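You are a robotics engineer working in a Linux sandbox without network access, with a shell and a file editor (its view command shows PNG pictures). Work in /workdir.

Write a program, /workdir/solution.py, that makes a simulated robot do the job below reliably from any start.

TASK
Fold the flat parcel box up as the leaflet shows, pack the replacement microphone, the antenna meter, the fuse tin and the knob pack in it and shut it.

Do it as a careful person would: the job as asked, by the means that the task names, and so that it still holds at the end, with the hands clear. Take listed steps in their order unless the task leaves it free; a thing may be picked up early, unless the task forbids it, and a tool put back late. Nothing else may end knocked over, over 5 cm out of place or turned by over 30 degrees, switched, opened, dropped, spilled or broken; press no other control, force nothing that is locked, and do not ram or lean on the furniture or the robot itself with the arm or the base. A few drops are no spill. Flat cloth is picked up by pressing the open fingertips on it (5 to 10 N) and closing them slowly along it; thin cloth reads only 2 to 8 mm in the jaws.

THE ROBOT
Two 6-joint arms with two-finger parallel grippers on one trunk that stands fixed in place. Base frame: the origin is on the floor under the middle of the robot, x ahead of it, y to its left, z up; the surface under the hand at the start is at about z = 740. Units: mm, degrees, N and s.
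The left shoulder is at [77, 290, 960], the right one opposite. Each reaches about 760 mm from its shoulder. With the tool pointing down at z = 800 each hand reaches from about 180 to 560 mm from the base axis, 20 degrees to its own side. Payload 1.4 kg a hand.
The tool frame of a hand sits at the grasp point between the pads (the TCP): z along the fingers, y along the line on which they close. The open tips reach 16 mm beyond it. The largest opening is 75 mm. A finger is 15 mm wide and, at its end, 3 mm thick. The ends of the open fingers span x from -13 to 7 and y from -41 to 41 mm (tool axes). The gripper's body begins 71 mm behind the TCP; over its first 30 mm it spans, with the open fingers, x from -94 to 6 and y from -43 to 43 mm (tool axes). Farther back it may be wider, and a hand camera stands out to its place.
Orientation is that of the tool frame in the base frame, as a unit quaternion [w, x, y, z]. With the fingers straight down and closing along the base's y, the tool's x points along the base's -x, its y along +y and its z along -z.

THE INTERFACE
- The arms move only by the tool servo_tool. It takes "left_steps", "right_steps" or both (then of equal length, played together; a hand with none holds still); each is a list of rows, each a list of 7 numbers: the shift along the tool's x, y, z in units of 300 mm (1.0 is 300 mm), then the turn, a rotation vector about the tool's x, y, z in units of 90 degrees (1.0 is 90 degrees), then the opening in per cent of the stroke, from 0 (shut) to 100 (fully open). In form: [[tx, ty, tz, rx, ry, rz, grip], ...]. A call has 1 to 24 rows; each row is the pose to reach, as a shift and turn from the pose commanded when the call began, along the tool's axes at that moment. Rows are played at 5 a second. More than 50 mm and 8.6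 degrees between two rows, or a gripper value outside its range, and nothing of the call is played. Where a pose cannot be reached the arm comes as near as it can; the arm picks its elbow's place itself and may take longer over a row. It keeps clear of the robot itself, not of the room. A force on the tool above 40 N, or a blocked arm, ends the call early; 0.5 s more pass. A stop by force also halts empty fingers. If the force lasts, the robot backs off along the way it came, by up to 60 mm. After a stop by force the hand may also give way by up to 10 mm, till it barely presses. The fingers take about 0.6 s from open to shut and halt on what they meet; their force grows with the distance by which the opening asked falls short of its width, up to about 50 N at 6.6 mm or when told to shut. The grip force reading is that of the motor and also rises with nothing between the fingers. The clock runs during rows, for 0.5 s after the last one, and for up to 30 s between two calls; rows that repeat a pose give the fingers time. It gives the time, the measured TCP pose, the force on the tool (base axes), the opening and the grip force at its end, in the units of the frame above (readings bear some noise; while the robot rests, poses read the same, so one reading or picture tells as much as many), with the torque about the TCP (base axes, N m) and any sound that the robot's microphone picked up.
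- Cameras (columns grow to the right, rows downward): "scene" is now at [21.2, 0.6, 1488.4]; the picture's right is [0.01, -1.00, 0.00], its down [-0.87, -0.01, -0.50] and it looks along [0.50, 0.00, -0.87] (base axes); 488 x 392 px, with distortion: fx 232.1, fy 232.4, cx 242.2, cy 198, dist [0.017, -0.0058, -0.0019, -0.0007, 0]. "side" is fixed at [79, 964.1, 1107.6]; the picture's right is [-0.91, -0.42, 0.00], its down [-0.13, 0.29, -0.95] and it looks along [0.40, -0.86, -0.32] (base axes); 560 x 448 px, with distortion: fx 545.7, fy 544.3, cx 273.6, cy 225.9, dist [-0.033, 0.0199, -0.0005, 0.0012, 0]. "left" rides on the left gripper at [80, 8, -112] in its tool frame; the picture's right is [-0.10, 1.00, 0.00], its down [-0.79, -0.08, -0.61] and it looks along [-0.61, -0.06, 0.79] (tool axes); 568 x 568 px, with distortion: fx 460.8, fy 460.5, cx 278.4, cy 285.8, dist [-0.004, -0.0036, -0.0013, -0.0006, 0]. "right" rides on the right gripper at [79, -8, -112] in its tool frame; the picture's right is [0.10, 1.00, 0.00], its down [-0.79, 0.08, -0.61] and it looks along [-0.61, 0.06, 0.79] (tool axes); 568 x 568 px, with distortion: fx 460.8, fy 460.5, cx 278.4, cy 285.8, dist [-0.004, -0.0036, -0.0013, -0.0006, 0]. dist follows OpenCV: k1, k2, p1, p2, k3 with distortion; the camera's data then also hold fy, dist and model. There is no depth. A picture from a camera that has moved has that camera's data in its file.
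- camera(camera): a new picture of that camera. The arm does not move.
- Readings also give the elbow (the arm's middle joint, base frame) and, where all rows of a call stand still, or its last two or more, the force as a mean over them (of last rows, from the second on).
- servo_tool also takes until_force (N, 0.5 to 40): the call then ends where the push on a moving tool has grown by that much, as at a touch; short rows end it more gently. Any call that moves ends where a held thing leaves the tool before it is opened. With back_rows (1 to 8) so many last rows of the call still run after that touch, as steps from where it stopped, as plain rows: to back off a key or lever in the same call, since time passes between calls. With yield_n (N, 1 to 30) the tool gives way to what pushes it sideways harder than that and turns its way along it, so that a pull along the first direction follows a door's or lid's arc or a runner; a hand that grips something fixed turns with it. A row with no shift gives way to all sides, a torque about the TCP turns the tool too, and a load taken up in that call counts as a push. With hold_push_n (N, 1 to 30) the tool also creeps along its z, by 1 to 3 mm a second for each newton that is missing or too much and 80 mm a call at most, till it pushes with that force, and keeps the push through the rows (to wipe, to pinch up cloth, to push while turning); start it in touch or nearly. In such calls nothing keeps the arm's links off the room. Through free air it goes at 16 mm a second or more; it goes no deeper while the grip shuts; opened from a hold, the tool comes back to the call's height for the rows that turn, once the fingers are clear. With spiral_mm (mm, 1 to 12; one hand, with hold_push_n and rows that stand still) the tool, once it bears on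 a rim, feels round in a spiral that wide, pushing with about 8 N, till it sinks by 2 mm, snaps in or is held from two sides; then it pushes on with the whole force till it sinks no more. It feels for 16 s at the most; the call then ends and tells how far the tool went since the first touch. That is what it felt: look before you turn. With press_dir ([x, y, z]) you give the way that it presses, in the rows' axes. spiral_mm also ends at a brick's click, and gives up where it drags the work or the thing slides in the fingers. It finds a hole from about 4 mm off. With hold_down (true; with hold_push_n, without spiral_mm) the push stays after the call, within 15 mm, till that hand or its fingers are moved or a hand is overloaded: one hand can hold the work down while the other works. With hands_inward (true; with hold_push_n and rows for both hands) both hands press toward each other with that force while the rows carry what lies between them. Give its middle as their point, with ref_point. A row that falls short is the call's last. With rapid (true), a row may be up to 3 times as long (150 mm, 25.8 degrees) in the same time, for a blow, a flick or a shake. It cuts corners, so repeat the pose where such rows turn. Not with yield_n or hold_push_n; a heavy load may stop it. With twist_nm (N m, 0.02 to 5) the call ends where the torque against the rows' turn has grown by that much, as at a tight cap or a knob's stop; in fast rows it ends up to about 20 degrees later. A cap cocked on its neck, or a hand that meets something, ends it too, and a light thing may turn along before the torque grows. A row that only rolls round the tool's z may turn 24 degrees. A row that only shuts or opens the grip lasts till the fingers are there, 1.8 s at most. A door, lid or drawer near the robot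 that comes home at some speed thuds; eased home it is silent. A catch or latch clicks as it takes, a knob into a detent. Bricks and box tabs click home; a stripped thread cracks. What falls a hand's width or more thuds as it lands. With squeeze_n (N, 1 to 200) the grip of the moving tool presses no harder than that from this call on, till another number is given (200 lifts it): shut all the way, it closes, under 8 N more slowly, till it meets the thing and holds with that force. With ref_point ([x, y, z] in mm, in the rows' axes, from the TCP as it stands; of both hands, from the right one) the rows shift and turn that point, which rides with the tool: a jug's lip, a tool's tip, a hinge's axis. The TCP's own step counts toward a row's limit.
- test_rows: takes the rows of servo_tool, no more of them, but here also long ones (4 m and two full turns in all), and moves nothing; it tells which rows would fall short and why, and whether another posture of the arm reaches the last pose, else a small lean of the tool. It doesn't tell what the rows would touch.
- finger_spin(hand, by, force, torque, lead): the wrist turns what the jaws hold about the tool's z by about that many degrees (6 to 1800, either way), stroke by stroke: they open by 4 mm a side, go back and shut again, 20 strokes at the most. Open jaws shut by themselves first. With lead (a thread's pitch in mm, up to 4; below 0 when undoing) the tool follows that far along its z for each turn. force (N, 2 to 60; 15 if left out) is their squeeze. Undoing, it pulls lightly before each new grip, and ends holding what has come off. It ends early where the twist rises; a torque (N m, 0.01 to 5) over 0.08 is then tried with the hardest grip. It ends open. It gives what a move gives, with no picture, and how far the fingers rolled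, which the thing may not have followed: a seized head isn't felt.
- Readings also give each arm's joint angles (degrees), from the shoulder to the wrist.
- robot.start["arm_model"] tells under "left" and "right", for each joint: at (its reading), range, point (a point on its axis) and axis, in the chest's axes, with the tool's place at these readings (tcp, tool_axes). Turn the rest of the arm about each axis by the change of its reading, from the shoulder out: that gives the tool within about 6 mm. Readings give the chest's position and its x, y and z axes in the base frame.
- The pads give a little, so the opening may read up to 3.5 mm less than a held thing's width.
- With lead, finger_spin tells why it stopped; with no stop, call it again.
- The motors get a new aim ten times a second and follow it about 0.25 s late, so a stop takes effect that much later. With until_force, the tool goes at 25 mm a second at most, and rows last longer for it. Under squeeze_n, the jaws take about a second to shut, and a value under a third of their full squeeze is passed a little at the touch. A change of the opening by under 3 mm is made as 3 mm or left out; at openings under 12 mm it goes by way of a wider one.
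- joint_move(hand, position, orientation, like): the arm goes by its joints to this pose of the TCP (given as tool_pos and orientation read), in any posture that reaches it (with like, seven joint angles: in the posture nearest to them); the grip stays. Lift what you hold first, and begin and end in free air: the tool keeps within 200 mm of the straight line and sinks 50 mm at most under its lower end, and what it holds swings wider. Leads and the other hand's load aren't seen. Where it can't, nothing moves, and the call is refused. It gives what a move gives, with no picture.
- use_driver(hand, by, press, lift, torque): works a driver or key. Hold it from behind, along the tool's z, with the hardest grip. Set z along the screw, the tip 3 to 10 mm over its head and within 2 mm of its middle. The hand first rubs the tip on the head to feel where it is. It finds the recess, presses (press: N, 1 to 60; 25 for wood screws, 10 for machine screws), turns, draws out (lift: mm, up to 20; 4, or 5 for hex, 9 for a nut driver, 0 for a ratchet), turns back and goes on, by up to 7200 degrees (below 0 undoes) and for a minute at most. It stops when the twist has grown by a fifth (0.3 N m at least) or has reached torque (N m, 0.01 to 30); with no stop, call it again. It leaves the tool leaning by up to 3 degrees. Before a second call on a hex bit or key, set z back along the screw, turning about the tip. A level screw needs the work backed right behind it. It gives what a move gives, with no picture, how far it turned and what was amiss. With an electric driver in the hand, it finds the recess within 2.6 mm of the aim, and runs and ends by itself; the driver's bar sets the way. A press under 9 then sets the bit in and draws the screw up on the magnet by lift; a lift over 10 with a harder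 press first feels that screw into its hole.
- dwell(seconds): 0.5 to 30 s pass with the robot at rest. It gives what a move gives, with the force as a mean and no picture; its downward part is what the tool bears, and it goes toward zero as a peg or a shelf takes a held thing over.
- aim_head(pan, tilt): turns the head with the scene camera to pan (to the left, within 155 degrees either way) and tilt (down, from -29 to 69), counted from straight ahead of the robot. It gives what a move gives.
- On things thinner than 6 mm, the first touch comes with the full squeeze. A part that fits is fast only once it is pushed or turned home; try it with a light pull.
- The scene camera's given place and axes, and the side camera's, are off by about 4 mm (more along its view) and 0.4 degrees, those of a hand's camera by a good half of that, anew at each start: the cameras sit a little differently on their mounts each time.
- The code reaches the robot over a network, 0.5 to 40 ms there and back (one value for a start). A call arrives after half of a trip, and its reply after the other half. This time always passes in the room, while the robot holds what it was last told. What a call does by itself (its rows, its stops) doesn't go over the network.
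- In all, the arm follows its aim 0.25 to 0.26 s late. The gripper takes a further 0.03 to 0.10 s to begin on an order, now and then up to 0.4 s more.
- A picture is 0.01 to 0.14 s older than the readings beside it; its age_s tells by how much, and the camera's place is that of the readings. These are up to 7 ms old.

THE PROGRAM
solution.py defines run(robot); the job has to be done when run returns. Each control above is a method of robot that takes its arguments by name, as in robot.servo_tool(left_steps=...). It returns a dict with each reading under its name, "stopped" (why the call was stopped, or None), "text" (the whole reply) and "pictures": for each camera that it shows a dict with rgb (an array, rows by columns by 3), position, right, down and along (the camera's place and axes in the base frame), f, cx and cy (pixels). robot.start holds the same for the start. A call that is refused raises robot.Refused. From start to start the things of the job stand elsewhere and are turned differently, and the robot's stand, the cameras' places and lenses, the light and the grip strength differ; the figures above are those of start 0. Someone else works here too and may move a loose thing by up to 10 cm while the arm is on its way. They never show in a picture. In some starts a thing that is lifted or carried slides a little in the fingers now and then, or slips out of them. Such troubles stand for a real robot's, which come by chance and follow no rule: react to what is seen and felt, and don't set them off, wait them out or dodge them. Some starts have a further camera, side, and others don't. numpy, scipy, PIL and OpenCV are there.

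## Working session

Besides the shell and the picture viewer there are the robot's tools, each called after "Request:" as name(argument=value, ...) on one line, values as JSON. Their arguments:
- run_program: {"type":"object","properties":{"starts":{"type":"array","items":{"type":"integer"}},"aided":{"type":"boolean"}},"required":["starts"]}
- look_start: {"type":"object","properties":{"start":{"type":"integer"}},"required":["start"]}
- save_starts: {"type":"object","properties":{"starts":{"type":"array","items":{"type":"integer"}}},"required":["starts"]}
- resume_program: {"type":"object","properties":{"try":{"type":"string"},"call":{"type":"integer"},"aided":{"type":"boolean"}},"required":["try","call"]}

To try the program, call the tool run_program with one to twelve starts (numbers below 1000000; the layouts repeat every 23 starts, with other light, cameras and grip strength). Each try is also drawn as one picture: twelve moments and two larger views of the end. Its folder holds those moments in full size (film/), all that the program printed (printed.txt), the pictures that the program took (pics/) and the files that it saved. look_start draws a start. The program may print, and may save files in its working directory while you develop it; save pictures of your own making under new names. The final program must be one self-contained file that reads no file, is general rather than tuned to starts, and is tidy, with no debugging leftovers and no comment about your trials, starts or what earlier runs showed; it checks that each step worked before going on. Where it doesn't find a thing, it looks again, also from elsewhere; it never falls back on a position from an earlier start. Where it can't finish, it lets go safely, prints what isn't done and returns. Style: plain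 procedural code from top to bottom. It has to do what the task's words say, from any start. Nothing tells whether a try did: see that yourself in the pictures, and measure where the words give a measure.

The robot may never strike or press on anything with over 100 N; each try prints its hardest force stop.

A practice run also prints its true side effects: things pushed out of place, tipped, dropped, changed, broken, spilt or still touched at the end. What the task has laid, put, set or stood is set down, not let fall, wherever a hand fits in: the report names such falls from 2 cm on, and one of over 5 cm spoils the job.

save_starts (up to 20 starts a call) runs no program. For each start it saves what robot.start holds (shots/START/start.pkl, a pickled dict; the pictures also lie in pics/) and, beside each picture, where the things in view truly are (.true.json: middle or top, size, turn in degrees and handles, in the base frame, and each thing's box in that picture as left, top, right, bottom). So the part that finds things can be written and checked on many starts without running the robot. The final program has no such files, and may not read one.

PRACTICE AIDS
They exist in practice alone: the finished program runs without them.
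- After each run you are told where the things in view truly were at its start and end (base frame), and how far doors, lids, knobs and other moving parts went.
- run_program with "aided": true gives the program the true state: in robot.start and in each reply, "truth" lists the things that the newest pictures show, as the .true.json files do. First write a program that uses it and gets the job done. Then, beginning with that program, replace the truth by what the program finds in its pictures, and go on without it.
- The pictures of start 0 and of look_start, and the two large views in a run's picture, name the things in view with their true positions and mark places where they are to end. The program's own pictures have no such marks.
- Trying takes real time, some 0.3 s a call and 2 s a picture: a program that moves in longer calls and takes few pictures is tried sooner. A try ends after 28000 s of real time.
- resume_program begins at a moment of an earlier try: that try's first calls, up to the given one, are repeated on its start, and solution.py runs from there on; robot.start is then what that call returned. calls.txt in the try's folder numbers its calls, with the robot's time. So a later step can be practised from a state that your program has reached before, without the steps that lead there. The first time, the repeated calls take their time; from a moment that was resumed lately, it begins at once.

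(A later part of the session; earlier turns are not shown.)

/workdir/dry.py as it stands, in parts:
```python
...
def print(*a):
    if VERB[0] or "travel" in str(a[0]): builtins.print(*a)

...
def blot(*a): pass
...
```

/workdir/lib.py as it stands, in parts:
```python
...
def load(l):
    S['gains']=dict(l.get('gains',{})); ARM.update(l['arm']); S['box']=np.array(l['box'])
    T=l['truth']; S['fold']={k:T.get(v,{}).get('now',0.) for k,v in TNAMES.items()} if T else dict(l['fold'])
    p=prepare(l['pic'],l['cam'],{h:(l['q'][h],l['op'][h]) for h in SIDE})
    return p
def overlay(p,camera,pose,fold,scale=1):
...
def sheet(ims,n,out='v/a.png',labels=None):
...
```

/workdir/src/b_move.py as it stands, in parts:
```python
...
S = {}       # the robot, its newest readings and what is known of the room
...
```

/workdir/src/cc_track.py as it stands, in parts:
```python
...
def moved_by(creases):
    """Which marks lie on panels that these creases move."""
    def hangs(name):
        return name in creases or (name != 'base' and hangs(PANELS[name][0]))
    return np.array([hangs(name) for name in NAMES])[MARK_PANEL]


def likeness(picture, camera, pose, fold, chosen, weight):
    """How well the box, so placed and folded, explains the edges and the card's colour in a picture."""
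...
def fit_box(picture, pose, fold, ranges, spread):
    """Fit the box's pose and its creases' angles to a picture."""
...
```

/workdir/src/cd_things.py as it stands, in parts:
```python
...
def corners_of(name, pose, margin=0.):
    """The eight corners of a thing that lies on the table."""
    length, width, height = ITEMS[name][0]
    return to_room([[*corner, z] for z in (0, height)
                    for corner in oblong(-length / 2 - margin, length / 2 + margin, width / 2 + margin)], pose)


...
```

```bash
cd /workdir; cat src/f_lid.py src/g_items.py
```

```text
# ---------------------------------------------------------------- the lid

STATIONS = {'lid': (402, 77, 8), 'wings': (405, 70, 27), 'flap': (405, 110, -3), 'shut': (393, 66, 5)}
LID_GRIP = ([-15, 319, 0], [.34, -.94, 0], -X)      # on the flat blank: the place, the fingers' way, the camera's side
FLAP_GRIP = ([-22, 319, 0], [.5, -.866, 0], -X)


def wall_pose():
    return front_pose(-75.8, 42, 0)


def carry_box(station):
    """Slide the box by its front wall to a station and press it onto the table there."""
    hand = 'right'
    park('left')
    if ARM[hand]['force'].any():
        move(hand, (where(hand), None), rows=3)
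    else:
        grab(hand, wall_pose, 45, {}, 9, 40)
    before, stops = S['box'].copy(), []
    slip = where(hand) - wall_pose()[0]
    for share in np.linspace(0, 1, 9)[1:]:
        S['box'] = before + (STATIONS[station] - before) * share
        p, R = wall_pose()
        stops.append((p + slip, R))
    move(hand, *stops, step=12, angle=3)
    settle(hand, within=2)
    move(hand, (None, None), force=(0, 0, -12), rows=5)
    st(hand, 'carried')


def lid_ranges(*names):
    return {key: span for name in ('back', 'lid') + names for key, span in about(name, 16).items()}


def take(name, grip, gap, ranges, **angles):
    grab('left', lambda: on_panel(name, *grip, **angles), gap, ranges, back=60)
    S['fold'].update(angles)


def bend(name, grip, angles, force=(0, 0, 0)):
    """Move the panel in the left hand's fingers so that the creases come to these angles."""
    start = {key: S['fold'][key] for key in angles}
    count = int(max(abs(angles[key] - start[key]) for key in angles) / 5) + 1
    stops = [on_panel(name, *grip, **{key: start[key] + (angles[key] - start[key]) * i / count for key in angles})
             for i in range(1, count + 1)]
    move('left', *stops, step=14, force=force)
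    S['fold'].update(angles)


def raise_lid():
    """Lift the lid by its flap, crease the back wall and then the lid."""
    hand = 'left'
    pinch_up('flap', (-10, 288.3, 0), (0, 1, 0), (-1, 0, 0), 53, 27, back=12)
    take('flap', LID_GRIP, 46, about('flap', 12), flap=46)
    bend('flap', LID_GRIP, dict(back=20, flap=35, lid=3))
    for back, lid, flap in (45, 6, 22), (70, 9, 10), (90, 14, 0):
        bend('flap', LID_GRIP, dict(back=back, flap=flap, lid=lid), 2 * rot(way(1, 0, 0), back) @ way(0, 1, 0))
    move(hand, (None, None), force=way(0, -1.2, 2), rest=2)
    call('dwell', seconds=4)
    st(hand, 'back set')
    ARM[hand]['force'] = way(0, -.5, -6)
    for back, lid, flap in (82, 22, 3), (76, 27, 6), (66, 36, 8), (56, 46, 10), (48, 54, 10), (44, 58, 10), (44, 58, 10):
        S['fold'].update(back=back, lid=lid, flap=flap)
        steer(hand, on_panel('flap', *LID_GRIP), most=14, step=5, rows=3)
        st(hand, 'lid')
    call('dwell', seconds=4)
    bend('flap', LID_GRIP, dict(back=45, lid=28, flap=15))
    let_go(hand)
    inspect(hand, {'back': (5, 70), 'lid': (0, 60), 'flap': (-10, 50)})
    if S['fold']['back'] < 22 or S['fold']['lid'] < 10:
        raise GiveUp('the lid does not stay up')


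def fold_wing(e):
    hand, name = 'left', ENDS[e] + ' wing'
    grip = ([e * 133, 247, 0], -Y, -e * X)
    for most in (156, 160, 163):
        now = int(S['fold'][name])
        first = max(range(now, now + 40, 2), key=lambda a: min(4, room_at(hand, *on_panel(name, *grip, **{name: a}))))
        take(name, grip, 66 if now < 40 else 44, lid_ranges(), **{name: first})
        for back, lid, angle in (50, 24, max(80, first)), (55, 26, 130), (58, 28, most):
            bend(name, grip, {'back': back, 'lid': lid, name: angle})
        call('dwell', seconds=4)
        st(hand, 'wing')
        held = opening(hand) > 1.2
        bend(name, grip, {'back': 45, 'lid': 22, name: springs_to(most)})
        let_go(hand)
        inspect(hand, {name: (0, 115), **lid_ranges()})
        if held and S['fold'][name] > 68:
            S['fold'][name] = 88
            return
    raise GiveUp('the %s does not stay in' % name)


def fold_flap():
    hand = 'left'
    for _ in range(3):
        take('flap', FLAP_GRIP, 66, {**lid_ranges(), **about('flap', 25)})
        bend('flap', FLAP_GRIP, dict(back=20, flap=max(50, S['fold']['flap']), lid=24))
        bend('flap', FLAP_GRIP, dict(back=13, flap=104, lid=24), way(0, 3, 1))
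        call('dwell', seconds=4)
        st(hand, 'flap')
        bend('flap', FLAP_GRIP, dict(back=30, lid=30, flap=58))
        let_go(hand)
        inspect(hand, {**lid_ranges(), 'flap': (0, 80)})
        if S['fold']['flap'] > 40:
            return
    raise GiveUp('the flap does not stay in')


def fold_lid():
    carry_box('lid')
    raise_lid()
    carry_box('wings')
    for e in ENDS:
        fold_wing(e)
    carry_box('flap')
    fold_flap()
    carry_box('shut')
    let_go('right', 36, 60)


def lid_pose(back, lid, s, aside=0.):
    """The left hand's pose with its shut fingertips on the outside of the lid, s from its crease."""
    p = on_panel('lid', [0, 140.2 + s, -3.5 - aside], -Y, -X, back=back, lid=lid)[0]
    lean = np.interp(back + lid, (50, 100, 180), (70, 45, 35))
    return p, rot(way(0, 1, 0), -28) @ tilted(way(-1, 0, 0), way(0, 1, 0), lean)


def flap_pose(lid, flap, aside=0.):
    """The right hand's pose with the side of its shut fingers at the flap's edge."""
    edge = on_panel('flap', [0, 341.3, 0], -Y, -X, back=90, lid=lid, flap=flap)[0]
    return edge + way(0, -5 - aside, -12), front_pose(0, 0, 6)[1]


def shut_lid():
    """The left hand brings the lid over while the right one steadies the box and then tucks the flap in."""
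    hand = 'left'
    move('right', approach('right', lambda: front_pose(-92, 50, 40, 0), 40, 0, {}), step=10)
    settle('right', within=2)
    move('right', front_pose(-82.5, 50, 40, 0), step=3)
    st('right', 'stop')
    behind = lambda: lid_pose(S['fold']['back'], S['fold']['lid'], 25, 8)
    p, R = behind()
    travel(hand, p - 45 * R[:, 2], R, 0)
    move(hand, behind(), step=10)
    settle(hand, within=2)
    back, lid = S['fold']['back'], S['fold']['lid']
    for share in np.linspace(0, 1, 6):
        steer(hand, lid_pose(back + (90 - back) * share, lid + 9 * share, 25), step=8)
    st(hand, 'raise')
    for angle, s in zip(np.linspace(lid + 9, 58, 6), (28, 40, 55, 70, 85, 95)):
        steer(hand, lid_pose(90, angle, s), step=6)
    st(hand, 'lid')
    S['fold'].update(back=90, lid=58)
    move('right', front_pose(-125, 60, 40, 0), flap_pose(58, S['fold']['flap'], 35), step=12)
    settle('right', within=3)
    look('right', {**about('lid', 12), **about('flap', 20)}, 3)
    flap = S['fold']['flap']
    move('right', flap_pose(58, flap, 8), step=12)
    for angle in np.linspace(flap, 106, 7):
        steer('right', flap_pose(58, angle), step=4)
    st('right', 'flap')
    for lid in 62, 66, 70, 74:
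        steer(hand, lid_pose(90, lid, 95), step=4)
        steer('right', front_pose(-66, 77, 6, 0), step=4)
    st(hand, 'in')
    S['fold'].update(lid=74, flap=99)
    move('right', front_pose(-120, 82, 15, 0), step=8)
    look('right', {**about('lid', 14), 'flap': (30, 115)}, 3)
    for lid in 80, 85, 88, 90, 90:
        steer(hand, lid_pose(90, lid, 100), most=12, step=4)
        st(hand, 'down')
    call('dwell', seconds=4)
    S['fold'].update(lid=90, flap=90)
    lift_off(hand)
    park('right')
    inspect(hand, {'lid': (60, 100)})
    st(hand, 'shut')
    if S['fold']['lid'] < 84:
        raise GiveUp('the lid does not stay shut')


# ---------------------------------------------------------------- handling the things

PAD = np.array([-2., 0, 8])         # the point between the pads that holds a thing's middle
OVER = 82.                          # how high a thing is lifted to pass over the box's walls
SLOTS = {'antenna meter': (38, 30), 'fuse tin': (-51, 32), 'knob pack': (46, -25), 'microphone': (-41, -23)}
GRIPS = sorted(((side + twist, pitch, roll) for side in (0, 180) for twist in (0, -14, 14, -27, 27)
                for pitch in (0, 8, 16, 20, 24, 28, 34, 40, 45, -10, -20, -28) for roll in (0, -6, 6, -12, 12)),
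               key=lambda grip: abs((grip[0] + 90) % 180 - 90) / 2 + abs(grip[1] - 8) / 4 + abs(grip[2]))


def grip_pose(name, pose, spin, pitch, roll=0):
    """The fingertips' place and the tool's axes for holding a thing that lies at this pose."""
    R = rot(Z, pose[2] + spin) @ rot(X, roll) @ rot(Y, pitch) @ frame(-Z, X)
    height = max(ITEMS[name][0][2] / 2 + 2, 11 + 28 * np.sin(np.radians(abs(roll))))
    return to_room((floor_under(pose) + height) * Z, pose) + R @ (TIP - PAD), R


def aloft(p, R, inside):
    """Where a held thing is carried: clear of the other things or, to go in or out of the box, of its walls."""
    return p + 45 * Z - inside * (OVER - 45) * R[:, 2] / -R[2, 2]


def workable(hand, name, pose, grip, gap, points, room):
    """Whether a hand gets to a thing at this pose with this grip, and away again."""
    p, R = grip_pose(name, pose, *grip)
    stops = (p, p + OVER * Z) if floor_under(pose) else (p, p - 65 * R[:, 2], aloft(p, R, False), aloft(p, R, True))
    return all(room_at(hand, at, R) > 4 for at in stops) and hand_room(p, R, gap, points) > room


def plan_move(name, goals, hands=('right', 'left')):
    """A hand and its grip on a thing as it lies, and the first of the goals at which it can set it down."""
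    pose, points, width = S['items'][name], obstacles(name), ITEMS[name][0][1]
    for hand in hands:
        tried = set()
        for spin, pitch, roll in GRIPS:
            gap = width + 9 if floor_under(pose) else 75 if spin % 180 or roll else width + 24
            if (spin // 90 in (1, 2), pitch) in tried or not workable(
                    hand, name, pose, (spin, pitch, roll), gap, points, -3 if floor_under(pose) else 3):
                continue
            tried.add((spin // 90 in (1, 2), pitch))
            for goal in goals:
                spare, room = (5, -3) if floor_under(goal) else (18, 6)
                if workable(hand, name, goal, (round(spin / 180) * 180, pitch), width + spare, points, room):
                    return hand, (spin, pitch, roll), gap, goal
    return None


def sight(hand, name, reach=35, picture=None):
    """Find a thing in a hand's picture, near where it is thought to be. It may be its like, or have tipped over."""
    picture, pose = picture or photo(hand), S['items'][name]
    fit = lambda other, shape=None: fit_item(picture, other, pose, reach, picture['hidden'], floor_under(pose), shape)
    names = [other for other in DARK if other not in S['packed']] if name in DARK and not floor_under(pose) else []
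    fits = {other: fit(other) for other in {name, *names}}
    best = max(fits, key=lambda other: fits[other][1] + .05 * (other == name))
    found, score = fits[best]
    least = .5 if name in DARK else .75
    sighted(name, best, found, score)
    for shape in postures(name) if score < 1.2 * least or ITEMS[name] != SHAPES[name] else []:
        at, match = fit(name, shape)
        print('   posture', shape[0], shape[2] is not None, at, round(match, 2))
        if match > max(least, score) + .1 * (shape != SHAPES[name]):
            best, found, score, ITEMS[name] = name, at, match, shape
    if score < least:
        return False
    S['items'][name], S['items'][best] = S['items'][best], found
    return best == name


def shift_item(name, goals):
    """Take a thing and set it down at one of the goals. Tells whether it is still known where it is."""
    hover, hands = None, ('right', 'left')
    for _ in range(5):
        choice = plan_move(name, goals, hands)
        if choice is None:
            return hover is not None
        hand, grip, gap, goal = choice
        p, R = grip_pose(name, S['items'][name], *grip)
        if hover and hand == hands[0] and np.linalg.norm(p - hover[0]) < 14 and np.linalg.norm(turn_of(R @ hover[1].T)) < 16:
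            break
        hover, hands = (p, R), (hand, *set(SIDE) - {hand})
        park(hands[1])
        travel(hand, p + OVER * Z if floor_under(S['items'][name]) else p - 65 * R[:, 2], R, gap)
        settle(hand, within=3)
        if not sight(hand, name):
            return False
    else:
        return True
    move(hand, (p + 60 * Z if floor_under(S['items'][name]) else p - 35 * R[:, 2], R), gap=gap, step=20)
    settle(hand, within=2)
    move(hand, (p, R), step=8, rest=1)
    st(hand, 'around %s %s' % (name, grip))
    held, width = np.linalg.norm(where(hand) - p) < 8, ITEMS[name][0][1]
    if held:
        move(hand, (None, None), gap=0, squeeze=25, rest=4)
        st(hand, 'took')
        held = width - 10 < opening(hand) < width + 6 and carry_item(hand, name, grip, goal)
    if held:
        move(hand, (where(hand), None))
    move(hand, (None, None), gap=min(75, max(opening(hand), width - 4) + (9 if held and floor_under(goal) else 18)), rest=2)
    p, R = true_pose(hand, ARM[hand]['q'])
    p = p + R @ TIP
    move(hand, (p + 30 * Z, R), step=8)
    move(hand, (p + OVER * Z if floor_under(goal) and held else p + 30 * Z - 45 * R[:, 2], R), step=20)
    move(hand, (None, None), gap=75)
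    settle(hand, within=3)
    picture = photo(hand)
    found = sight(hand, name, 30, picture)
    if found and held and floor_under(goal):
        look(hand, picture=picture)
    return found


def carry_item(hand, name, grip, goal):
    """Lift a held thing, bring it to its goal and set it down. Tells whether it stayed in the fingers."""
    start, inside = S['items'][name], floor_under(goal) > 0
    kept = lambda: opening(hand) > ITEMS[name][0][1] - 10
    p, R = grip_pose(name, start, *grip)
    move(hand, (p + 10 * Z, R), step=5, rest=2)
    if kept():
        stops = [p + OVER * Z] if floor_under(start) else [aloft(p, R, False), aloft(p, R, inside)]
        move(hand, *[(stop, R) for stop in stops], step=15)
    if not kept():
        return False
    pose = lambda goal: grip_pose(name, goal, round(grip[0] / 180) * 180, grip[1])
    p, R = pose(goal)
    play({hand: sweep_joints(hand, nearest(hand, p + (OVER if inside else 45) * Z, R, TIP))})
    settle(hand, within=2)
    st(hand, 'over')
    S['items'][name] = goal
    if not kept():
        return False
    if inside:
        slot, picture = in_box(goal), photo(hand)
        blot(picture, picture['hidden'], corners_of(name, goal, 8) + (where(hand) - p)[2] * Z)
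        look(hand, picture=picture)
        S['items'][name] = np.r_[place(*slot[:2], 0)[:2], S['box'][2] + slot[2]]
        p, R = pose(S['items'][name])
    move(hand, (p + (70 if inside else 32) * Z, R), step=15)
    settle(hand, within=1.5)
    move(hand, (p + 12 * Z, R), step=10)
    move(hand, (p + Z, R), step=3, rest=1)
    st(hand, 'down')
    return kept()


def way_room(name, pose):
    """How far a thing lies from where the box, and the fingers that fold it, will have to go."""
    stations = [S['box'] + (S['work'] - S['box']) * share for share in np.linspace(0, 1, 6)]
    shapes = [to_room(np.c_[BLANK, np.zeros(len(BLANK))], pose)[:, :2] for pose in stations] + [[(345, -56), (410, -56)]]
    hull = cv2.convexHull(np.vstack(shapes).astype(np.float32))
    corners = corners_of(name, pose)[:4, :2]
    rim = np.vstack([np.linspace(a, b, 4, endpoint=False) for a, b in zip(corners, np.roll(corners, 1, 0))])
    return -max(cv2.pointPolygonTest(hull, tuple(point), True) for point in rim)


def lies_free(name, pose, others, room):
    """Whether a thing at this pose would lie on the table with this much room to the others."""
    on_table = (corners_of(name, pose)[:, :2] > np.subtract(S['table'], 4)).all()
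    return on_table and others.query(top_of(name, pose)[:, :2])[0].min() > room


def reach_to(pose):
    """How far a place is from the right shoulder."""
    return np.hypot(pose[0] - 60, pose[1] + 300)


def free_spots(name):
    """Poses on the table at which a thing may wait: out of the way, apart from the others and easier to pack from."""
    (near, right), now = S['table'], S['items'][name]
    others = [top_of(other, pose) for other, pose in S['items'].items() if other != name]
    others = cKDTree(np.vstack(others + [leaflet_points()])[:, :2])
    spots = []
    for x in np.arange(max(near + 35, 270), 640, 15):
        for y in np.arange(20, max(right + 25, -330), -12):
            reach = reach_to((x, y))
            for yaw in (0, 30, 60, 90, -30) if reach < 470 else (0, 30) if reach < 570 else (
                    (0, -20) if reach < min(630, reach_to(now) - 40) else ()):
                pose = np.array([x, y, yaw], float)
                if lies_free(name, pose, others, 16) and way_room(name, pose) > 20:
                    room = others.query(top_of(name, pose)[:, :2])[0].min()
                    cost = abs(reach - 400) / 12 + 50 * (reach >= 570) + abs(yaw) / 10 + np.hypot(*(pose - now)[:2]) / 25
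                    spots.append((cost - min(room, 36) - min(x - near, y - right, 50) / 2, pose))
    spots = [pose for cost, pose in sorted(spots, key=lambda spot: spot[0])]
    return [pose + [0, 0, flip] for pose in spots[:12] + spots[12::len(spots) // 30 + 1] for flip in (0, 180)]


def drag_item(name):
    """Press the shut fingertips on a thing that cannot be taken where it lies and draw it to a better place."""
    hand, points = 'right', obstacles(name)
    top = lambda: to_room(ITEMS[name][0][2] * Z, S['items'][name])
    others = cKDTree(points[points[:, 2] < TABLE + 70, :2])
    toward = unit(np.r_[np.subtract((440, -170), top()[:2]), 0])
    shifts = [length * rot(Z, angle) @ toward for length in (90, 50) for angle in (0, -25, 25, -50, 50, -75, 75)]
    shifts = [shift for shift in shifts if all(
        lies_free(name, S['items'][name] + share * shift, others, 8 * share) for share in (.3, .6, 1))]
    axes = [leaning(hand, top(), spin, pitch) for pitch in (15, 25, 35, 42, 50, 0, -15) for spin in (90, -90, 0)]
    axes = [R for R in axes for shift in shifts[:1] if all(
        room_at(hand, p, R) > 5 and hand_room(p, R, 0, points) > 4 for p in (top(), top() + 50 * Z, top() + shift))]
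    if floor_under(S['items'][name]) or not axes:
        return False
    park('left')
    travel(hand, top() + 50 * Z, axes[0], 0)
    settle(hand, within=3)
    if sight(hand, name):
        move(hand, (top() + 14 * Z, None), step=15)
        settle(hand, within=2)
        p = touch_down(hand, top(), 5)
        st(hand, 'drag')
        move(hand, (p + shifts[0], None), step=5, force=2 * unit(shifts[0]) - 5 * Z)
        st(hand, 'dragged')
        lift_off(hand)
        S['items'][name] = S['items'][name] + shifts[0]
    find_loose()
    return True


def find_loose():
    """Find the things that are not packed yet: on the table, else in the box, else tipped over on the table."""
    names = [name for name in ITEMS if name not in S['packed']]
    find_items(names)
    for name in set(names) - set(S['items']):
        S['items'][name] = S['box'].copy()
        pose = viewpoint('right', place(0, 0, 0), 0, 20, 0, 270)
        if pose and travel('right', *pose, 75) and sight('right', name, 75):
            continue
        del S['items'][name]
        for shape in postures(name)[::-1]:
            ITEMS[name] = shape
            if find_items([name]):
                break
        else:
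            raise GiveUp('the %s was not found' % name)


def move_aside(name):
    """Take a thing to a free spot. Tells whether there was a way to try."""
    spots = free_spots(name)
    if plan_move(name, spots) is None:
        return False
    if not shift_item(name, spots):
        find_loose()
    return True


def clear_table():
    """Move aside the things that lie where the box is to be folded, or so far off that it would bar the way to them."""
    for attempt in range(12):
        find_loose()
        names = sorted(ITEMS, key=lambda name: S['items'][name][1])
        barring = [name for name in names if way_room(name, S['items'][name]) < 14]
        far = [name for name in names if name not in barring and reach_to(S['items'][name]) > 645]
        if any([move_aside(name) for name in barring + far * (attempt < 5)]):
            continue
        if not barring:
            return
        if not any(drag_item(name) for name in barring):
            break
    raise GiveUp('there is no room to fold the box')


def lies_packed(name):
    """Whether a thing lies in the box, clear of where the lid's wings and flap will go."""
    corners = (corners_of(name, S['items'][name]) - place(0, 0, 0)) @ heading()
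    return (np.abs(corners[:, 0]) < 89).all() and (np.abs(corners[:, 1] - 4) < 67).all()


def lies_neatly(name):
    u, v, yaw = in_box(S['items'][name]) - [*SLOTS[name], 0]
    return max(abs(u), abs(v)) < 8 and abs((yaw + 90) % 180 - 90) < 12


def pack():
    find_loose()
    tries = dict.fromkeys(SLOTS, 0)
    for _ in range(20):
        loose = sorted((name for name in SLOTS if name not in S['packed']), key=lambda name: -floor_under(S['items'][name]))
        if not loose:
            park('right')
            strays = spot_items(photo('scene'), list(ITEMS))
            if not strays:
                return
            S['items'].update(strays)
            S['packed'] -= set(strays)
            continue
        slots = {name: [np.r_[place(*SLOTS[name], 0)[:2], S['box'][2] + flip] for flip in (0, 180)] for name in loose}
        name = next((name for name in loose if plan_move(name, slots[name], ('right',))), None)
        if name is None:
            if not any(move_aside(name) for name in loose) and not any(drag_item(name) for name in loose):
                break
        elif not shift_item(name, slots[name]):
            find_loose()
        for name in [name for name in loose if floor_under(S['items'][name])]:
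            tries[name] += 1
            if lies_packed(name) and (lies_neatly(name) or tries[name] > 2 or not plan_move(name, slots[name], ('right',))):
                S['packed'].add(name)
    raise GiveUp('not all the things could be packed')
```

```bash
cd /workdir; cat lg2.sh pv.py lib.py; ./lg2.sh 061 10 410 520 | cut -c1-260
```

```text
#!/bin/bash
# lg2.sh RUN START n0 n1 : log lines between call numbers
python - "$@" <<'P'
import sys,re
r,s,a,b=sys.argv[1:5]; n=0
for l in open('/workdir/runs/%s_start%s/log.txt'%(r,s)):
    m=re.match(r'\s*(?:\[|look |sight |NOTE |MARK \w+ call )(\d+)',l)
    if m: n=int(m.group(1))
    if int(a)<=n<=int(b):
        l=re.sub(r' r \[[^\]]*\] f',' f',l); l=re.sub(r'\[\s+','[',l); l=re.sub(r'\s+',' ',l).replace('. ',' ').replace('.]',']').replace(' f [0 0 0]','')
        l=re.sub(r' box \[(\d+), (-?\d+), \d+\]',r' B\1,\2',l); print(l[:190])
P
from lib import *
run=sys.argv[1]; ns=[int(a) for a in sys.argv[2].split(',')]; ov=len(sys.argv)>3
L=pickle.load(open('runs/%s/log.pkl'%run,'rb')); ims=[];lab=[]
for l in L:
    if l['n'] in ns:
        p=load(l); im=overlay(p,p['camera'],S['box'],l['fold']) if ov else p['rgb']
        if l['cam']=='scene':
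            c=project(p,place(0,0,0)).astype(int); im=im[max(0,c[1]-75):c[1]+75,max(0,c[0]-75):c[0]+75]
        ims.append(cv2.resize(im,(450,450),interpolation=cv2.INTER_CUBIC)); lab.append('%d %s'%(l['n'],l['cam']))
print([(l['n'],l['cam'][0]) for l in L if min(ns)-20<l['n']<max(ns)+20])
sheet(ims,3,labels=lab)
import glob
exec(''.join(open(f).read() for f in ['/workdir/src/a_kin.py','/workdir/src/b_move.py','/workdir/src/c_see.py','/workdir/src/cc_track.py','/workdir/src/cd_things.py']+sorted(glob.glob('/workdir/src/[d-z]_*.py'))))
import pickle,json,time,sys
from PIL import Image
np.set_printoptions(precision=2,suppress=True,linewidth=200)
TNAMES = {'front': 'front wall', 'top': 'wall top', 'inner': 'inner wall', 'back': 'back wall', 'lid': 'lid', 'flap': 'lid flap'}
for _e, _n in (('near', 'left'), ('far', 'right')):
    TNAMES.update({_e + ' side': _n + ' side', _e + ' wing': _n + ' lid wing', _e + ' front ear': _n + ' front ear', _e + ' back ear': _n + ' back ear'})
def load(l):
    S['gains']=dict(l.get('gains',{})); ARM.update(l['arm']); S['box']=np.array(l['box'])
    T=l['truth']; S['fold']={k:T.get(v,{}).get('now',0.) for k,v in TNAMES.items()} if T else dict(l['fold'])
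    p=prepare(l['pic'],l['cam'],{h:(l['q'][h],l['op'][h]) for h in SIDE})
    return p
def overlay(p,camera,pose,fold,scale=1):
    im=cv2.resize(p['rgb'],None,fx=scale,fy=scale,interpolation=cv2.INTER_CUBIC).copy()
    h=cv2.resize(p['hidden'],None,fx=scale,fy=scale,interpolation=cv2.INTER_NEAREST)
    cv2.drawContours(im,cv2.findContours(h,cv2.RETR_LIST,cv2.CHAIN_APPROX_NONE)[0],-1,(0,120,255),1)
    m=visible_marks(p,camera,panel_frames(pose,fold),fold,MARK_PANEL>=0)
    for at,ac,b,line,rim in zip(m['at'],m['across'],m['band'],m['line'],m['rim']):
        a=((at+.5)*scale-.5); c=a+ac*b*scale
        cv2.circle(im,tuple(np.round(a).astype(int).tolist()),1,(255,0,255) if line else (0,255,0) if rim else (0,255,255),-1)
        if b>1: cv2.circle(im,tuple(np.round(c).astype(int).tolist()),1,(255,0,0),-1)
    return im
def sheet(ims,n,out='v/a.png',labels=None):
    H=max(i.shape[0] for i in ims); W=max(i.shape[1] for i in ims)
    im=np.zeros((((len(ims)-1)//n+1)*H,n*W,3),np.uint8)
    for i,t in enumerate(ims):
        t=np.ascontiguousarray(t)
        if labels: cv2.putText(t,labels[i],(2,14),0,.5,(255,255,0),1)
        im[i//n*H:i//n*H+t.shape[0],i%n*W:i%n*W+t.shape[1]]=t
    Image.fromarray(im).save(out)
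 look 413 right moved [-1.7 2 -0.4] share 0.78 n 300 err [2.5 -3.1 -0.1] front 31/30 u0.3 s0.6 
MARK lifted call 413 t 648.6 
 look 417 left moved [-2.3 -3 0.1] share 0.93 n 179 err [0.2 -6.1 -0 ] 
[422] hold l [-3.1 60.4 3.5] e [-3.1 2.4 -1.5] f [0 0 -22] op 0.0 26.6 FW=30 IW=1 LS=86 WT=1 B397,182 0 0 ROOM 28 
 look 427 right moved [1.7 1.1 0.3] share 0.96 n 238 err [1.9 -5 0.3] front 31/30 u0.4 s1.0 
[433] around r [-24.8 -134.8 35.2] e [0.2 -0.4 0.1] op 34.1 0.0 B397,182 0 0 
[434] gripped r [-24 -135.9 34.9] e [1 -1.5 -0.3] op 2.6 24.7 B397,182 0 0 
[435] crease r [-22.8 -133.1 39.3] e [2.2 2.8 7.2] f [0.2 0.4 -1 ] op 2.6 24.5 FW=33 IW=3 WT=4 B397,182 0 0 
[436] crease r [-23.1 -133.4 38.2] e [1.9 3.8 9.4] f [0.8 1.1 -2.7] op 2.6 25.7 IW=8 WT=11 B397,182 0 0 
[437] crease r [-23.9 -136.9 30.8] e [1.1 1.1 5.4] f [1.1 1.6 -4 ] op 2.6 26.1 FW=25 IW=10 WT=30 B397,182 0 0 
[438] crease r [-24.4 -139 22.6] e [0.6 -0.4 1 ] f [1.2 1.8 -4.3] op 2.6 25.8 FW=16 WT=52 B397,182 0 0 
[439] crease r [-24.6 -139.2 16.7] e [0.4 -0.5 -0.9] f [1 1.8 -4.1] op 2.6 25.9 FW=9 WT=71 B397,182 0 0 
[440] crease r [-24.4 -138.6 12.2] e [0.6 0.1 -1.2] f [0.9 1.8 -3.8] op 2.6 25.1 FW=4 WT=89 B397,182 0 0 
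[441] crease r [-24.4 -136.9 8.2] e [0.6 1.5 -0.8] f [0.8 1.6 -3.7] op 2.6 25.1 FW=0 IW=9 LFE=93 WT=106 B397,182 0 0 ROOM 16 
[446] back r [-23.4 -118.2 53.4] e [1.6 -1.2 1.7] f [-0.3 2.5 -0.7] op 2.6 25.0 FW=46 IW=1 LFE=87 RS=85 WT=63 B397,182 0 0 ROOM 24 
 look 453 right moved [-0 0.9 -0.1] share 0.83 n 189 err [1.9 -4.1 0.2] front 44/17 u0.7 s0.7 inner -52/2 u1.1 s0.8 
 look 457 right moved [0.3 -1.3 -0.4] share 0.81 n 178 err [2.1 -5.4 -0.1] front 22/17 u2.0 s0.7 
 look 462 right moved [-0.2 -0.7 0.1] share 0.66 n 146 err [1.9 -6.1 0 ] front 48/17 u0.5 s0.4 
 look 466 right moved [0.9 1 -0.1] share 0.86 n 324 err [2.9 -5.1 -0.1] front 39/17 u0.4 s0.7 
[476] around r [-26.5 -127.7 41.5] e [-1.5 -1.5 -1.8] op 33.5 0.1 FW=11 WT=56 B397,182 0 0 
[477] gripped r [-26 -128.5 43.1] e [-1 -2.2 -0.2] op 0.0 44.3 B397,182 0 0 
 look 484 right moved [1.1 1 0.1] share 0.74 n 166 err [3.5 -4.1 -0 ] front 14/11 u1.9 s0.5 
 look 487 right moved [-0.4 -0.7 0.1] share 0.66 n 135 err [3.1 -4.8 0.1] front 30/11 u0.7 s0.3 
 look 491 right moved [-0.8 -0.3 -0.1] share 0.82 n 302 err [2.4 -5.1 -0 ] front 37/11 u0.4 s0.5 
[500] around r [-26.6 -127.4 41.5] e [-1.6 -0.2 -0.6] op 34.3 0.0 B397,182 0 0 
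[501] gripped r [-24.8 -125 43.7] e [0.2 2.3 1.6] op 0.0 29.9 B397,182 0 0 
 look 507 right moved [1.5 0.7 -0.1] share 0.78 n 175 err [3.8 -4.4 -0.1] front 14/11 u1.9 s0.6 
 look 510 right moved [-0.8 -1.1 0.2] share 0.66 n 134 err [3 -5.5 0.1] front 29/11 u0.7 s0.3 
 look 515 right moved [-0.5 -0.1 0 ] share 0.82 n 292 err [2.4 -5.6 0.1] front 37/11 u0.4 s0.5 
```

```bash
cd /workdir; python pv.py 061_start10 453 ov; ls runs | tail -30
```

```text
[(453, 'r'), (457, 'r'), (462, 'r'), (463, 's'), (466, 'r')]
054_start6
055_start3
056_start3
057_start3
058_start3
059_start3
060_start0
060_start1
060_start14
060_start16
060_start18
060_start2
060_start21
060_start3
060_start4
060_start5
060_start6
060_start7
061_start10
061_start11
061_start12
061_start13
061_start14
061_start15
061_start17
061_start19
061_start20
061_start22
061_start8
061_start9
```

```bash
cd /workdir; cat > t47.py <<'E'
from lib import *
ims=[];lab=[]
for run,n in (('061_start10',453),('061_start17',498)):
    L=pickle.load(open('runs/%s/log.pkl'%run,'rb'))
    l=[l for l in L if l['n']==n][0]; p=load(l); T=dict(S['fold'])
    ims+= [p['rgb'].copy(), overlay(p,p['camera'],S['box'],T), overlay(p,p['camera'],S['box'],{**T,'front':44,'inner':-52,'top':60})]; lab+=[run,'true','fit']
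sheet([cv2.resize(i,(480,480)) for i in ims],3,labels=lab)
E
python t47.py; grep -h "inner" runs/06[01]_*/log.txt | grep look | sed 's/.*share/share/' | sed 's/err \[[^]]*\]//' | head -70
```

```text
share 0.95 n 181  front 25/24 u1.0 s0.9 inner -3/1 u1.3 s0.9
share 0.91 n 198  front 18/18 u0.8 s0.8 inner 4/2 u1.2 s0.7
share 0.89 n 171  front 18/19 u1.0 s0.8 inner 3/2 u1.3 s0.7
share 0.97 n 176  front 27/26 u1.0 s0.9 inner -4/1 u1.3 s0.9
share 0.89 n 187  front 18/18 u0.9 s0.8 inner 2/2 u1.2 s0.7
share 1.00 n 171  front 29/27 u1.0 s1.0 inner -7/1 u1.2 s1.0
share 0.97 n 166  front 27/26 u1.0 s1.0 inner -3/1 u1.4 s1.0
share 0.88 n 165  front 20/19 u1.1 s0.8 inner 2/1 u1.4 s0.7
share 0.97 n 172  front 24/24 u1.0 s1.0 inner -2/2 u1.3 s0.9
share 0.92 n 169  front 22/21 u1.0 s0.8 inner -0/2 u1.3 s0.8
share 0.97 n 167  front 28/28 u1.0 s1.0 inner -6/1 u1.3 s1.0
share 0.93 n 165  front 29/29 u1.0 s0.9 inner -7/1 u1.3 s0.9
share 0.83 n 189  front 44/17 u0.7 s0.7 inner -52/2 u1.1 s0.8
share 0.98 n 163  front 30/28 u1.0 s1.0 inner -8/2 u1.3 s1.0
share 0.95 n 164  front 29/29 u1.0 s0.9 inner -6/1 u1.3 s0.9
share 0.93 n 172  front 21/21 u1.0 s0.9 inner 1/1 u1.4 s0.8
share 0.98 n 168  front 25/24 u1.1 s1.0 inner -3/2 u1.4 s1.0
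share 0.95 n 176  front 24/23 u1.0 s0.9 inner -1/1 u1.3 s0.9
share 0.79 n 173  front 43/17 u0.7 s0.6 inner -52/1 u1.2 s0.7
share 0.97 n 163  front 28/27 u1.0 s1.0 inner -5/2 u1.2 s1.0
share 0.90 n 201  front 19/18 u0.8 s0.8 inner 1/1 u1.2 s0.7
share 0.89 n 187  front 17/18 u0.8 s0.8 inner 5/1 u1.2 s0.7
share 0.97 n 173  front 26/24 u1.0 s1.0 inner -4/1 u1.3 s1.0
share 0.98 n 170  front 26/26 u1.0 s1.0 inner -4/2 u1.3 s1.0
```

View /workdir/v/a.png

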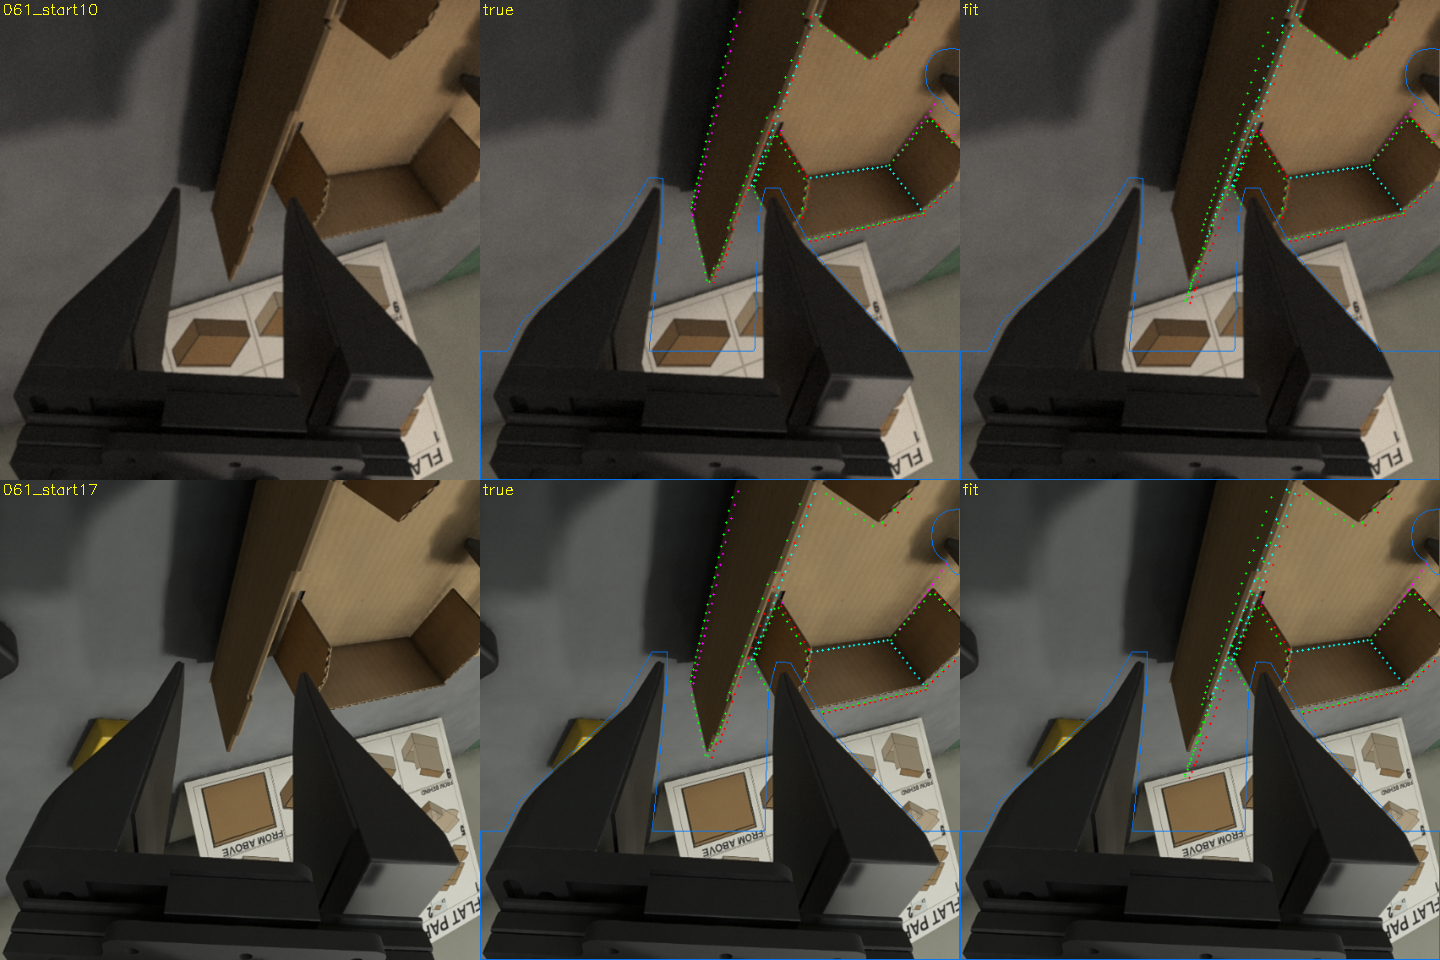

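```bash
cd /workdir; nproc; free -g | head -2; cat > t48.py <<'E'
# regression of fit_box over logged looks: python t48.py filter runs...
import os; os.environ['OMP_NUM_THREADS']='1'; os.environ['OPENBLAS_NUM_THREADS']='1'
from lib import *
from multiprocessing import Pool
cv2.setNumThreads(1)
flt=eval('lambda r,l:'+sys.argv[1])
def one(run):
    out=[]
    for l in pickle.load(open(run+'/log.pkl','rb')):
        r=l.get('ranges')
        if r is None or not flt(r,l): continue
        p=load(l); T=dict(S['fold']); S['fold']=dict(l['fold']); S['items']=l['items']
        if np.linalg.norm(np.array(l['truth']['box']['centre'][:2])-S['box'][:2])>25 or abs(l['truth']['box']['yaw']-S['box'][2])>12: continue
        for name,pose in S['items'].items(): blot(p,p['hidden'],corners_of(name,pose,3))
        t0=time.process_time(); fit=fit_box(p,S['box'],S['fold'],r,5.); t=time.process_time()-t0
        if not fit: continue
        e={k:fit['fold'][k]-T[k] for k in r}
        sure={k: fit['unsure'][k]<3 and fit['shares'][k]>.4 and fit['share']>.55 for k in r}
        bad=any(sure[k] and abs(e[k])>12 for k in r)
        out.append((bad,all(sure.values()),t,'%s %d %s sh %.2f '%(run[5:],l['n'],l['cam'],fit['share'])+' '.join('%s %.0f/%.0f%s'%(k,fit['fold'][k],T[k],'' if sure[k] else '?') for k in r)))
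    return out
runs=sorted(sum((glob.glob('runs/%s*'%a) for a in sys.argv[2:]),[]))
with Pool(os.cpu_count()) as P: res=sum(P.map(one,runs,1),[])
for bad,sure,t,s in res:
    if bad or not sure or os.environ.get('ALL'): print('BAD' if bad else '   ',s)
print(len(res),'bad',sum(r[0] for r in res),'unsure',sum(not r[1] for r in res),'time %.2f'%np.mean([r[2] for r in res]))
E
time python t48.py "'inner' in r or ('lid' in r and 'back' in r)" 060 061
```

```text
2
               total        used        free      shared  buff/cache   available
Mem:               3           0           3           0           0           3
BAD 060_start0 643 left sh 0.95 back 46/0 lid 23/25 flap 18/14
BAD 060_start0 722 left sh 0.90 back 24/42 lid 31/31 flap 58/58
BAD 060_start1 626 left sh 0.92 back 46/0 lid 25/27 flap 17/16
    060_start1 654 left sh 0.63 near wing 92/89 back 37/44? lid 20/26?
    060_start1 667 left sh 0.87 back 39/44? lid 29/26?
BAD 060_start1 721 left sh 0.98 back 25/42 lid 33/34 flap 59/57
BAD 060_start14 701 left sh 0.90 back 45/0 lid 23/23 flap 17/16
BAD 060_start14 728 left sh 0.64 near wing 115/89 back 45/43 lid 12/22?
BAD 060_start14 771 left sh 0.76 back 47/41 lid 7/21 flap 24/-4
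BAD 060_start14 786 left sh 0.96 back 28/41 lid 27/28 flap 61/59
BAD 060_start16 584 left sh 0.94 back 47/-0 lid 22/26 flap 21/15
    060_start16 597 left sh 0.88 back 44/44? lid 27/26?
BAD 060_start16 658 left sh 0.79 back 45/41 lid 14/26 flap 20/-4
BAD 060_start16 670 left sh 0.99 back 27/41 lid 29/28 flap 60/59
BAD 060_start18 748 left sh 0.93 back 46/-0 lid 24/26 flap 18/15
BAD 060_start18 813 left sh 0.85 back 46/42 lid 21/26 flap 9/-4
BAD 060_start18 826 left sh 0.99 back 25/42 lid 32/32 flap 60/59
BAD 060_start2 550 left sh 0.88 back 46/-0 lid 22/24 flap 17/16
BAD 060_start2 623 left sh 0.86 back 26/41 lid 29/29 flap 59/59
BAD 060_start21 641 left sh 0.92 back 45/0 lid 26/27 flap 14/15
    060_start21 670 left sh 0.89 near wing 87/90 back 37/44? lid 29/26?
BAD 060_start21 708 left sh 0.77 back 44/42 lid 21/27 flap 13/-4
BAD 060_start21 722 left sh 0.99 back 25/42 lid 33/32 flap 59/59
BAD 060_start3 739 left sh 0.93 back 45/-0 lid 25/26 flap 16/14
BAD 060_start3 799 left sh 0.83 back 47/43 lid 17/26 flap 14/-4
BAD 060_start3 812 left sh 0.99 back 26/43 lid 29/32 flap 63/58
BAD 060_start4 554 left sh 0.92 back 44/-0 lid 24/25 flap 17/16
BAD 060_start4 618 left sh 0.83 back 45/42 lid 19/25 flap 12/-4
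BAD 060_start4 631 left sh 0.95 back 25/42 lid 31/31 flap 60/59
BAD 060_start5 583 left sh 0.91 back 46/-0 lid 24/27 flap 18/16
BAD 060_start5 664 left sh 0.94 back 27/41 lid 30/32 flap 59/58
BAD 060_start6 596 left sh 0.93 back 44/81 lid 26/26 flap 17/18
    060_start6 613 left sh 0.85 back 40/42? lid 34/26?
BAD 060_start6 644 left sh 0.76 near wing 77/89 back 43/42 lid 21/26
BAD 060_start6 677 left sh 0.81 back 43/40 lid 21/26 flap 12/-4
BAD 060_start6 690 left sh 0.99 back 26/40 lid 31/32 flap 60/58
BAD 060_start7 570 left sh 0.91 back 45/-0 lid 24/25 flap 17/15
    060_start7 583 left sh 0.84 back 38/43? lid 36/25?
BAD 060_start7 660 left sh 0.98 back 27/42 lid 30/32 flap 60/58
BAD 061_start10 453 right sh 0.83 front 44/17 inner -52/2
BAD 061_start11 740 left sh 0.99 back 39/-0 lid 3/6 flap 20/20
BAD 061_start12 561 left sh 0.85 back 45/0 lid 22/23 flap 16/15
    061_start12 598 left sh 0.79 back 41/43? lid 24/22?
BAD 061_start12 647 left sh 0.92 back 28/42 lid 25/28 flap 64/59
BAD 061_start13 678 left sh 0.95 back 45/0 lid 27/28 flap 13/14
    061_start13 709 left sh 0.66 near wing 54/89? back 44/42 lid 23/28
BAD 061_start14 787 left sh 0.90 back 44/-0 lid 25/25 flap 16/15
BAD 061_start14 816 left sh 0.58 near wing 117/88 back 48/42? lid 8/25?
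BAD 061_start14 823 left sh 0.83 near wing 60/88 back 43/42 lid 20/25
    061_start14 849 left sh 0.61 near wing 93/90 back 35/42? lid 21/31?
BAD 061_start14 856 left sh 0.82 near wing 90/90 back 48/42 lid 12/31
BAD 061_start14 887 left sh 0.83 back 46/41 lid 17/25 flap 15/-4
BAD 061_start14 900 left sh 0.97 back 26/41 lid 29/30 flap 62/59
BAD 061_start15 662 left sh 0.94 back 45/-0 lid 23/25 flap 16/15
    061_start15 693 left sh 0.89 near wing 88/90 back 37/43? lid 30/26?
BAD 061_start17 498 right sh 0.79 front 43/17 inner -52/1
BAD 061_start19 572 left sh 0.85 back 46/-0 lid 25/26 flap 15/15
BAD 061_start19 609 left sh 0.83 back 52/43 lid 14/26
BAD 061_start19 652 left sh 0.89 back 26/41 lid 29/31 flap 62/59
BAD 061_start20 624 left sh 0.92 back 45/0 lid 23/24 flap 17/16
BAD 061_start20 659 left sh 0.69 back 59/42 lid -0/23
BAD 061_start20 684 left sh 0.81 back 46/42 lid 16/25 flap 11/-4
BAD 061_start20 696 left sh 0.92 back 27/42 lid 28/28 flap 60/59
BAD 061_start22 691 left sh 0.90 back 45/-0 lid 25/27 flap 17/14
BAD 061_start22 753 left sh 0.79 back 46/42 lid 19/27 flap 19/-4
BAD 061_start22 764 left sh 0.98 back 25/42 lid 31/31 flap 60/58
BAD 061_start8 576 left sh 0.91 back 45/-0 lid 27/28 flap 16/13
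    061_start8 589 left sh 0.95 back 44/43? lid 27/28?
    061_start8 616 left sh 0.84 near wing 88/89 back 43/43? lid 25/28?
BAD 061_start9 599 left sh 0.91 back 46/0 lid 26/27 flap 15/15
    061_start9 627 left sh 0.55 near wing 71/88? back 45/44? lid 26/27?
174 bad 58 unsure 15 time 3.17
real	4m44.700s
user	9m14.582s
sys	0m1.762s
```

```bash
cd /workdir; cat > t49.py <<'E'
from lib import *
for run,n in (('061_start10',453),('061_start17',498)):
    L=pickle.load(open('runs/%s/log.pkl'%run,'rb'))
    l=[l for l in L if l['n']==n][0]; p=load(l); T=dict(S['fold']); F=dict(l['fold'])
    ch=moved_by(['front','inner'])
    print(run,F['front'],F['top'],F['inner'],T['front'],T['top'],T['inner'])
    for w in (0,(2.5/12)**2,.25,1):
        print(w,[round(likeness(p,p['camera'],S['box'],{**F,'front':a,'inner':b},ch,w),1) for a,b in ((17,2),(18,1),(44,-52),(28,0),(23.7,1.2),(11.9,1.2),(11.9,20),(47.5,-55))])
    print(np.array([[likeness(p,p['camera'],S['box'],{**F,'front':a,'inner':b},ch,(2.5/12)**2) for b in np.linspace(-55,95,9)] for a in np.linspace(0,95,9)]).round())
    t=time.time(); [likeness(p,p['camera'],S['box'],F,ch,1) for _ in range(20)]; print((time.time()-t)/20)
    cv2.imwrite('v/c%d.png'%n,cv2.resize(((p['card']+1)*127).astype(np.uint8),None,fx=4,fy=4))
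E
python t49.py
```

```text
061_start10 28 60 0 17.1 60.8 1.5
0 [np.float64(657.9), np.float64(656.2), np.float64(504.1), np.float64(575.9), np.float64(605.7), np.float64(619.2), np.float64(629.9), np.float64(471.6)]
0.04340277777777778 [np.float64(660.4), np.float64(658.0), np.float64(504.2), np.float64(573.5), np.float64(603.4), np.float64(617.9), np.float64(629.1), np.float64(470.3)]
0.25 [np.float64(672.1), np.float64(666.8), np.float64(504.5), np.float64(562.3), np.float64(592.5), np.float64(611.6), np.float64(625.3), np.float64(464.4)]
1 [np.float64(714.5), np.float64(698.4), np.float64(505.7), np.float64(521.3), np.float64(553.0), np.float64(588.6), np.float64(611.3), np.float64(442.9)]
[[310. 359. 450. 559. 577. 601. 583. 582. 581.]
 [365. 451. 565. 618. 629. 616. 618. 620. 620.]
 [469. 589. 619. 603. 600. 606. 608. 610. 612.]
 [632. 564. 528. 536. 541. 544. 546. 549. 552.]
 [470. 456. 465. 464. 463. 469. 472. 473. 474.]
 [450. 450. 439. 435. 440. 451. 455. 455. 456.]
 [452. 433. 424. 430. 447. 461. 462. 462. 464.]
 [425. 409. 416. 436. 457. 465. 464. 466. 466.]
 [397. 402. 428. 452. 465. 465. 464. 466. 466.]]
0.00507967472076416
061_start17 28 60 0 17.0 60.2 1.4
0 [np.float64(636.7), np.float64(630.9), np.float64(478.7), np.float64(544.1), np.float64(577.8), np.float64(604.3), np.float64(608.4), np.float64(449.4)]
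0.04340277777777778 [np.float64(637.8), np.float64(631.5), np.float64(478.2), np.float64(541.2), np.float64(574.6), np.float64(602.9), np.float64(607.6), np.float64(447.7)]
0.25 [np.float64(643.0), np.float64(634.8), np.float64(475.4), np.float64(527.6), np.float64(559.6), np.float64(596.3), np.float64(603.9), np.float64(439.3)]
1 [np.float64(661.8), np.float64(646.8), np.float64(465.4), np.float64(478.1), np.float64(505.0), np.float64(572.0), np.float64(590.4), np.float64(408.7)]
[[301. 344. 440. 545. 561. 582. 564. 562. 565.]
 [355. 443. 550. 603. 608. 592. 593. 597. 602.]
 [460. 575. 597. 575. 566. 573. 578. 584. 588.]
 [613. 536. 495. 499. 508. 513. 517. 521. 526.]
 [448. 424. 432. 438. 438. 443. 446. 447. 451.]
 [419. 426. 419. 416. 420. 430. 433. 433. 434.]
 [433. 416. 406. 413. 426. 438. 440. 440. 441.]
 [413. 395. 401. 420. 438. 446. 445. 447. 447.]
 [386. 387. 411. 434. 447. 448. 448. 449. 449.]]
0.00423898696899414
```

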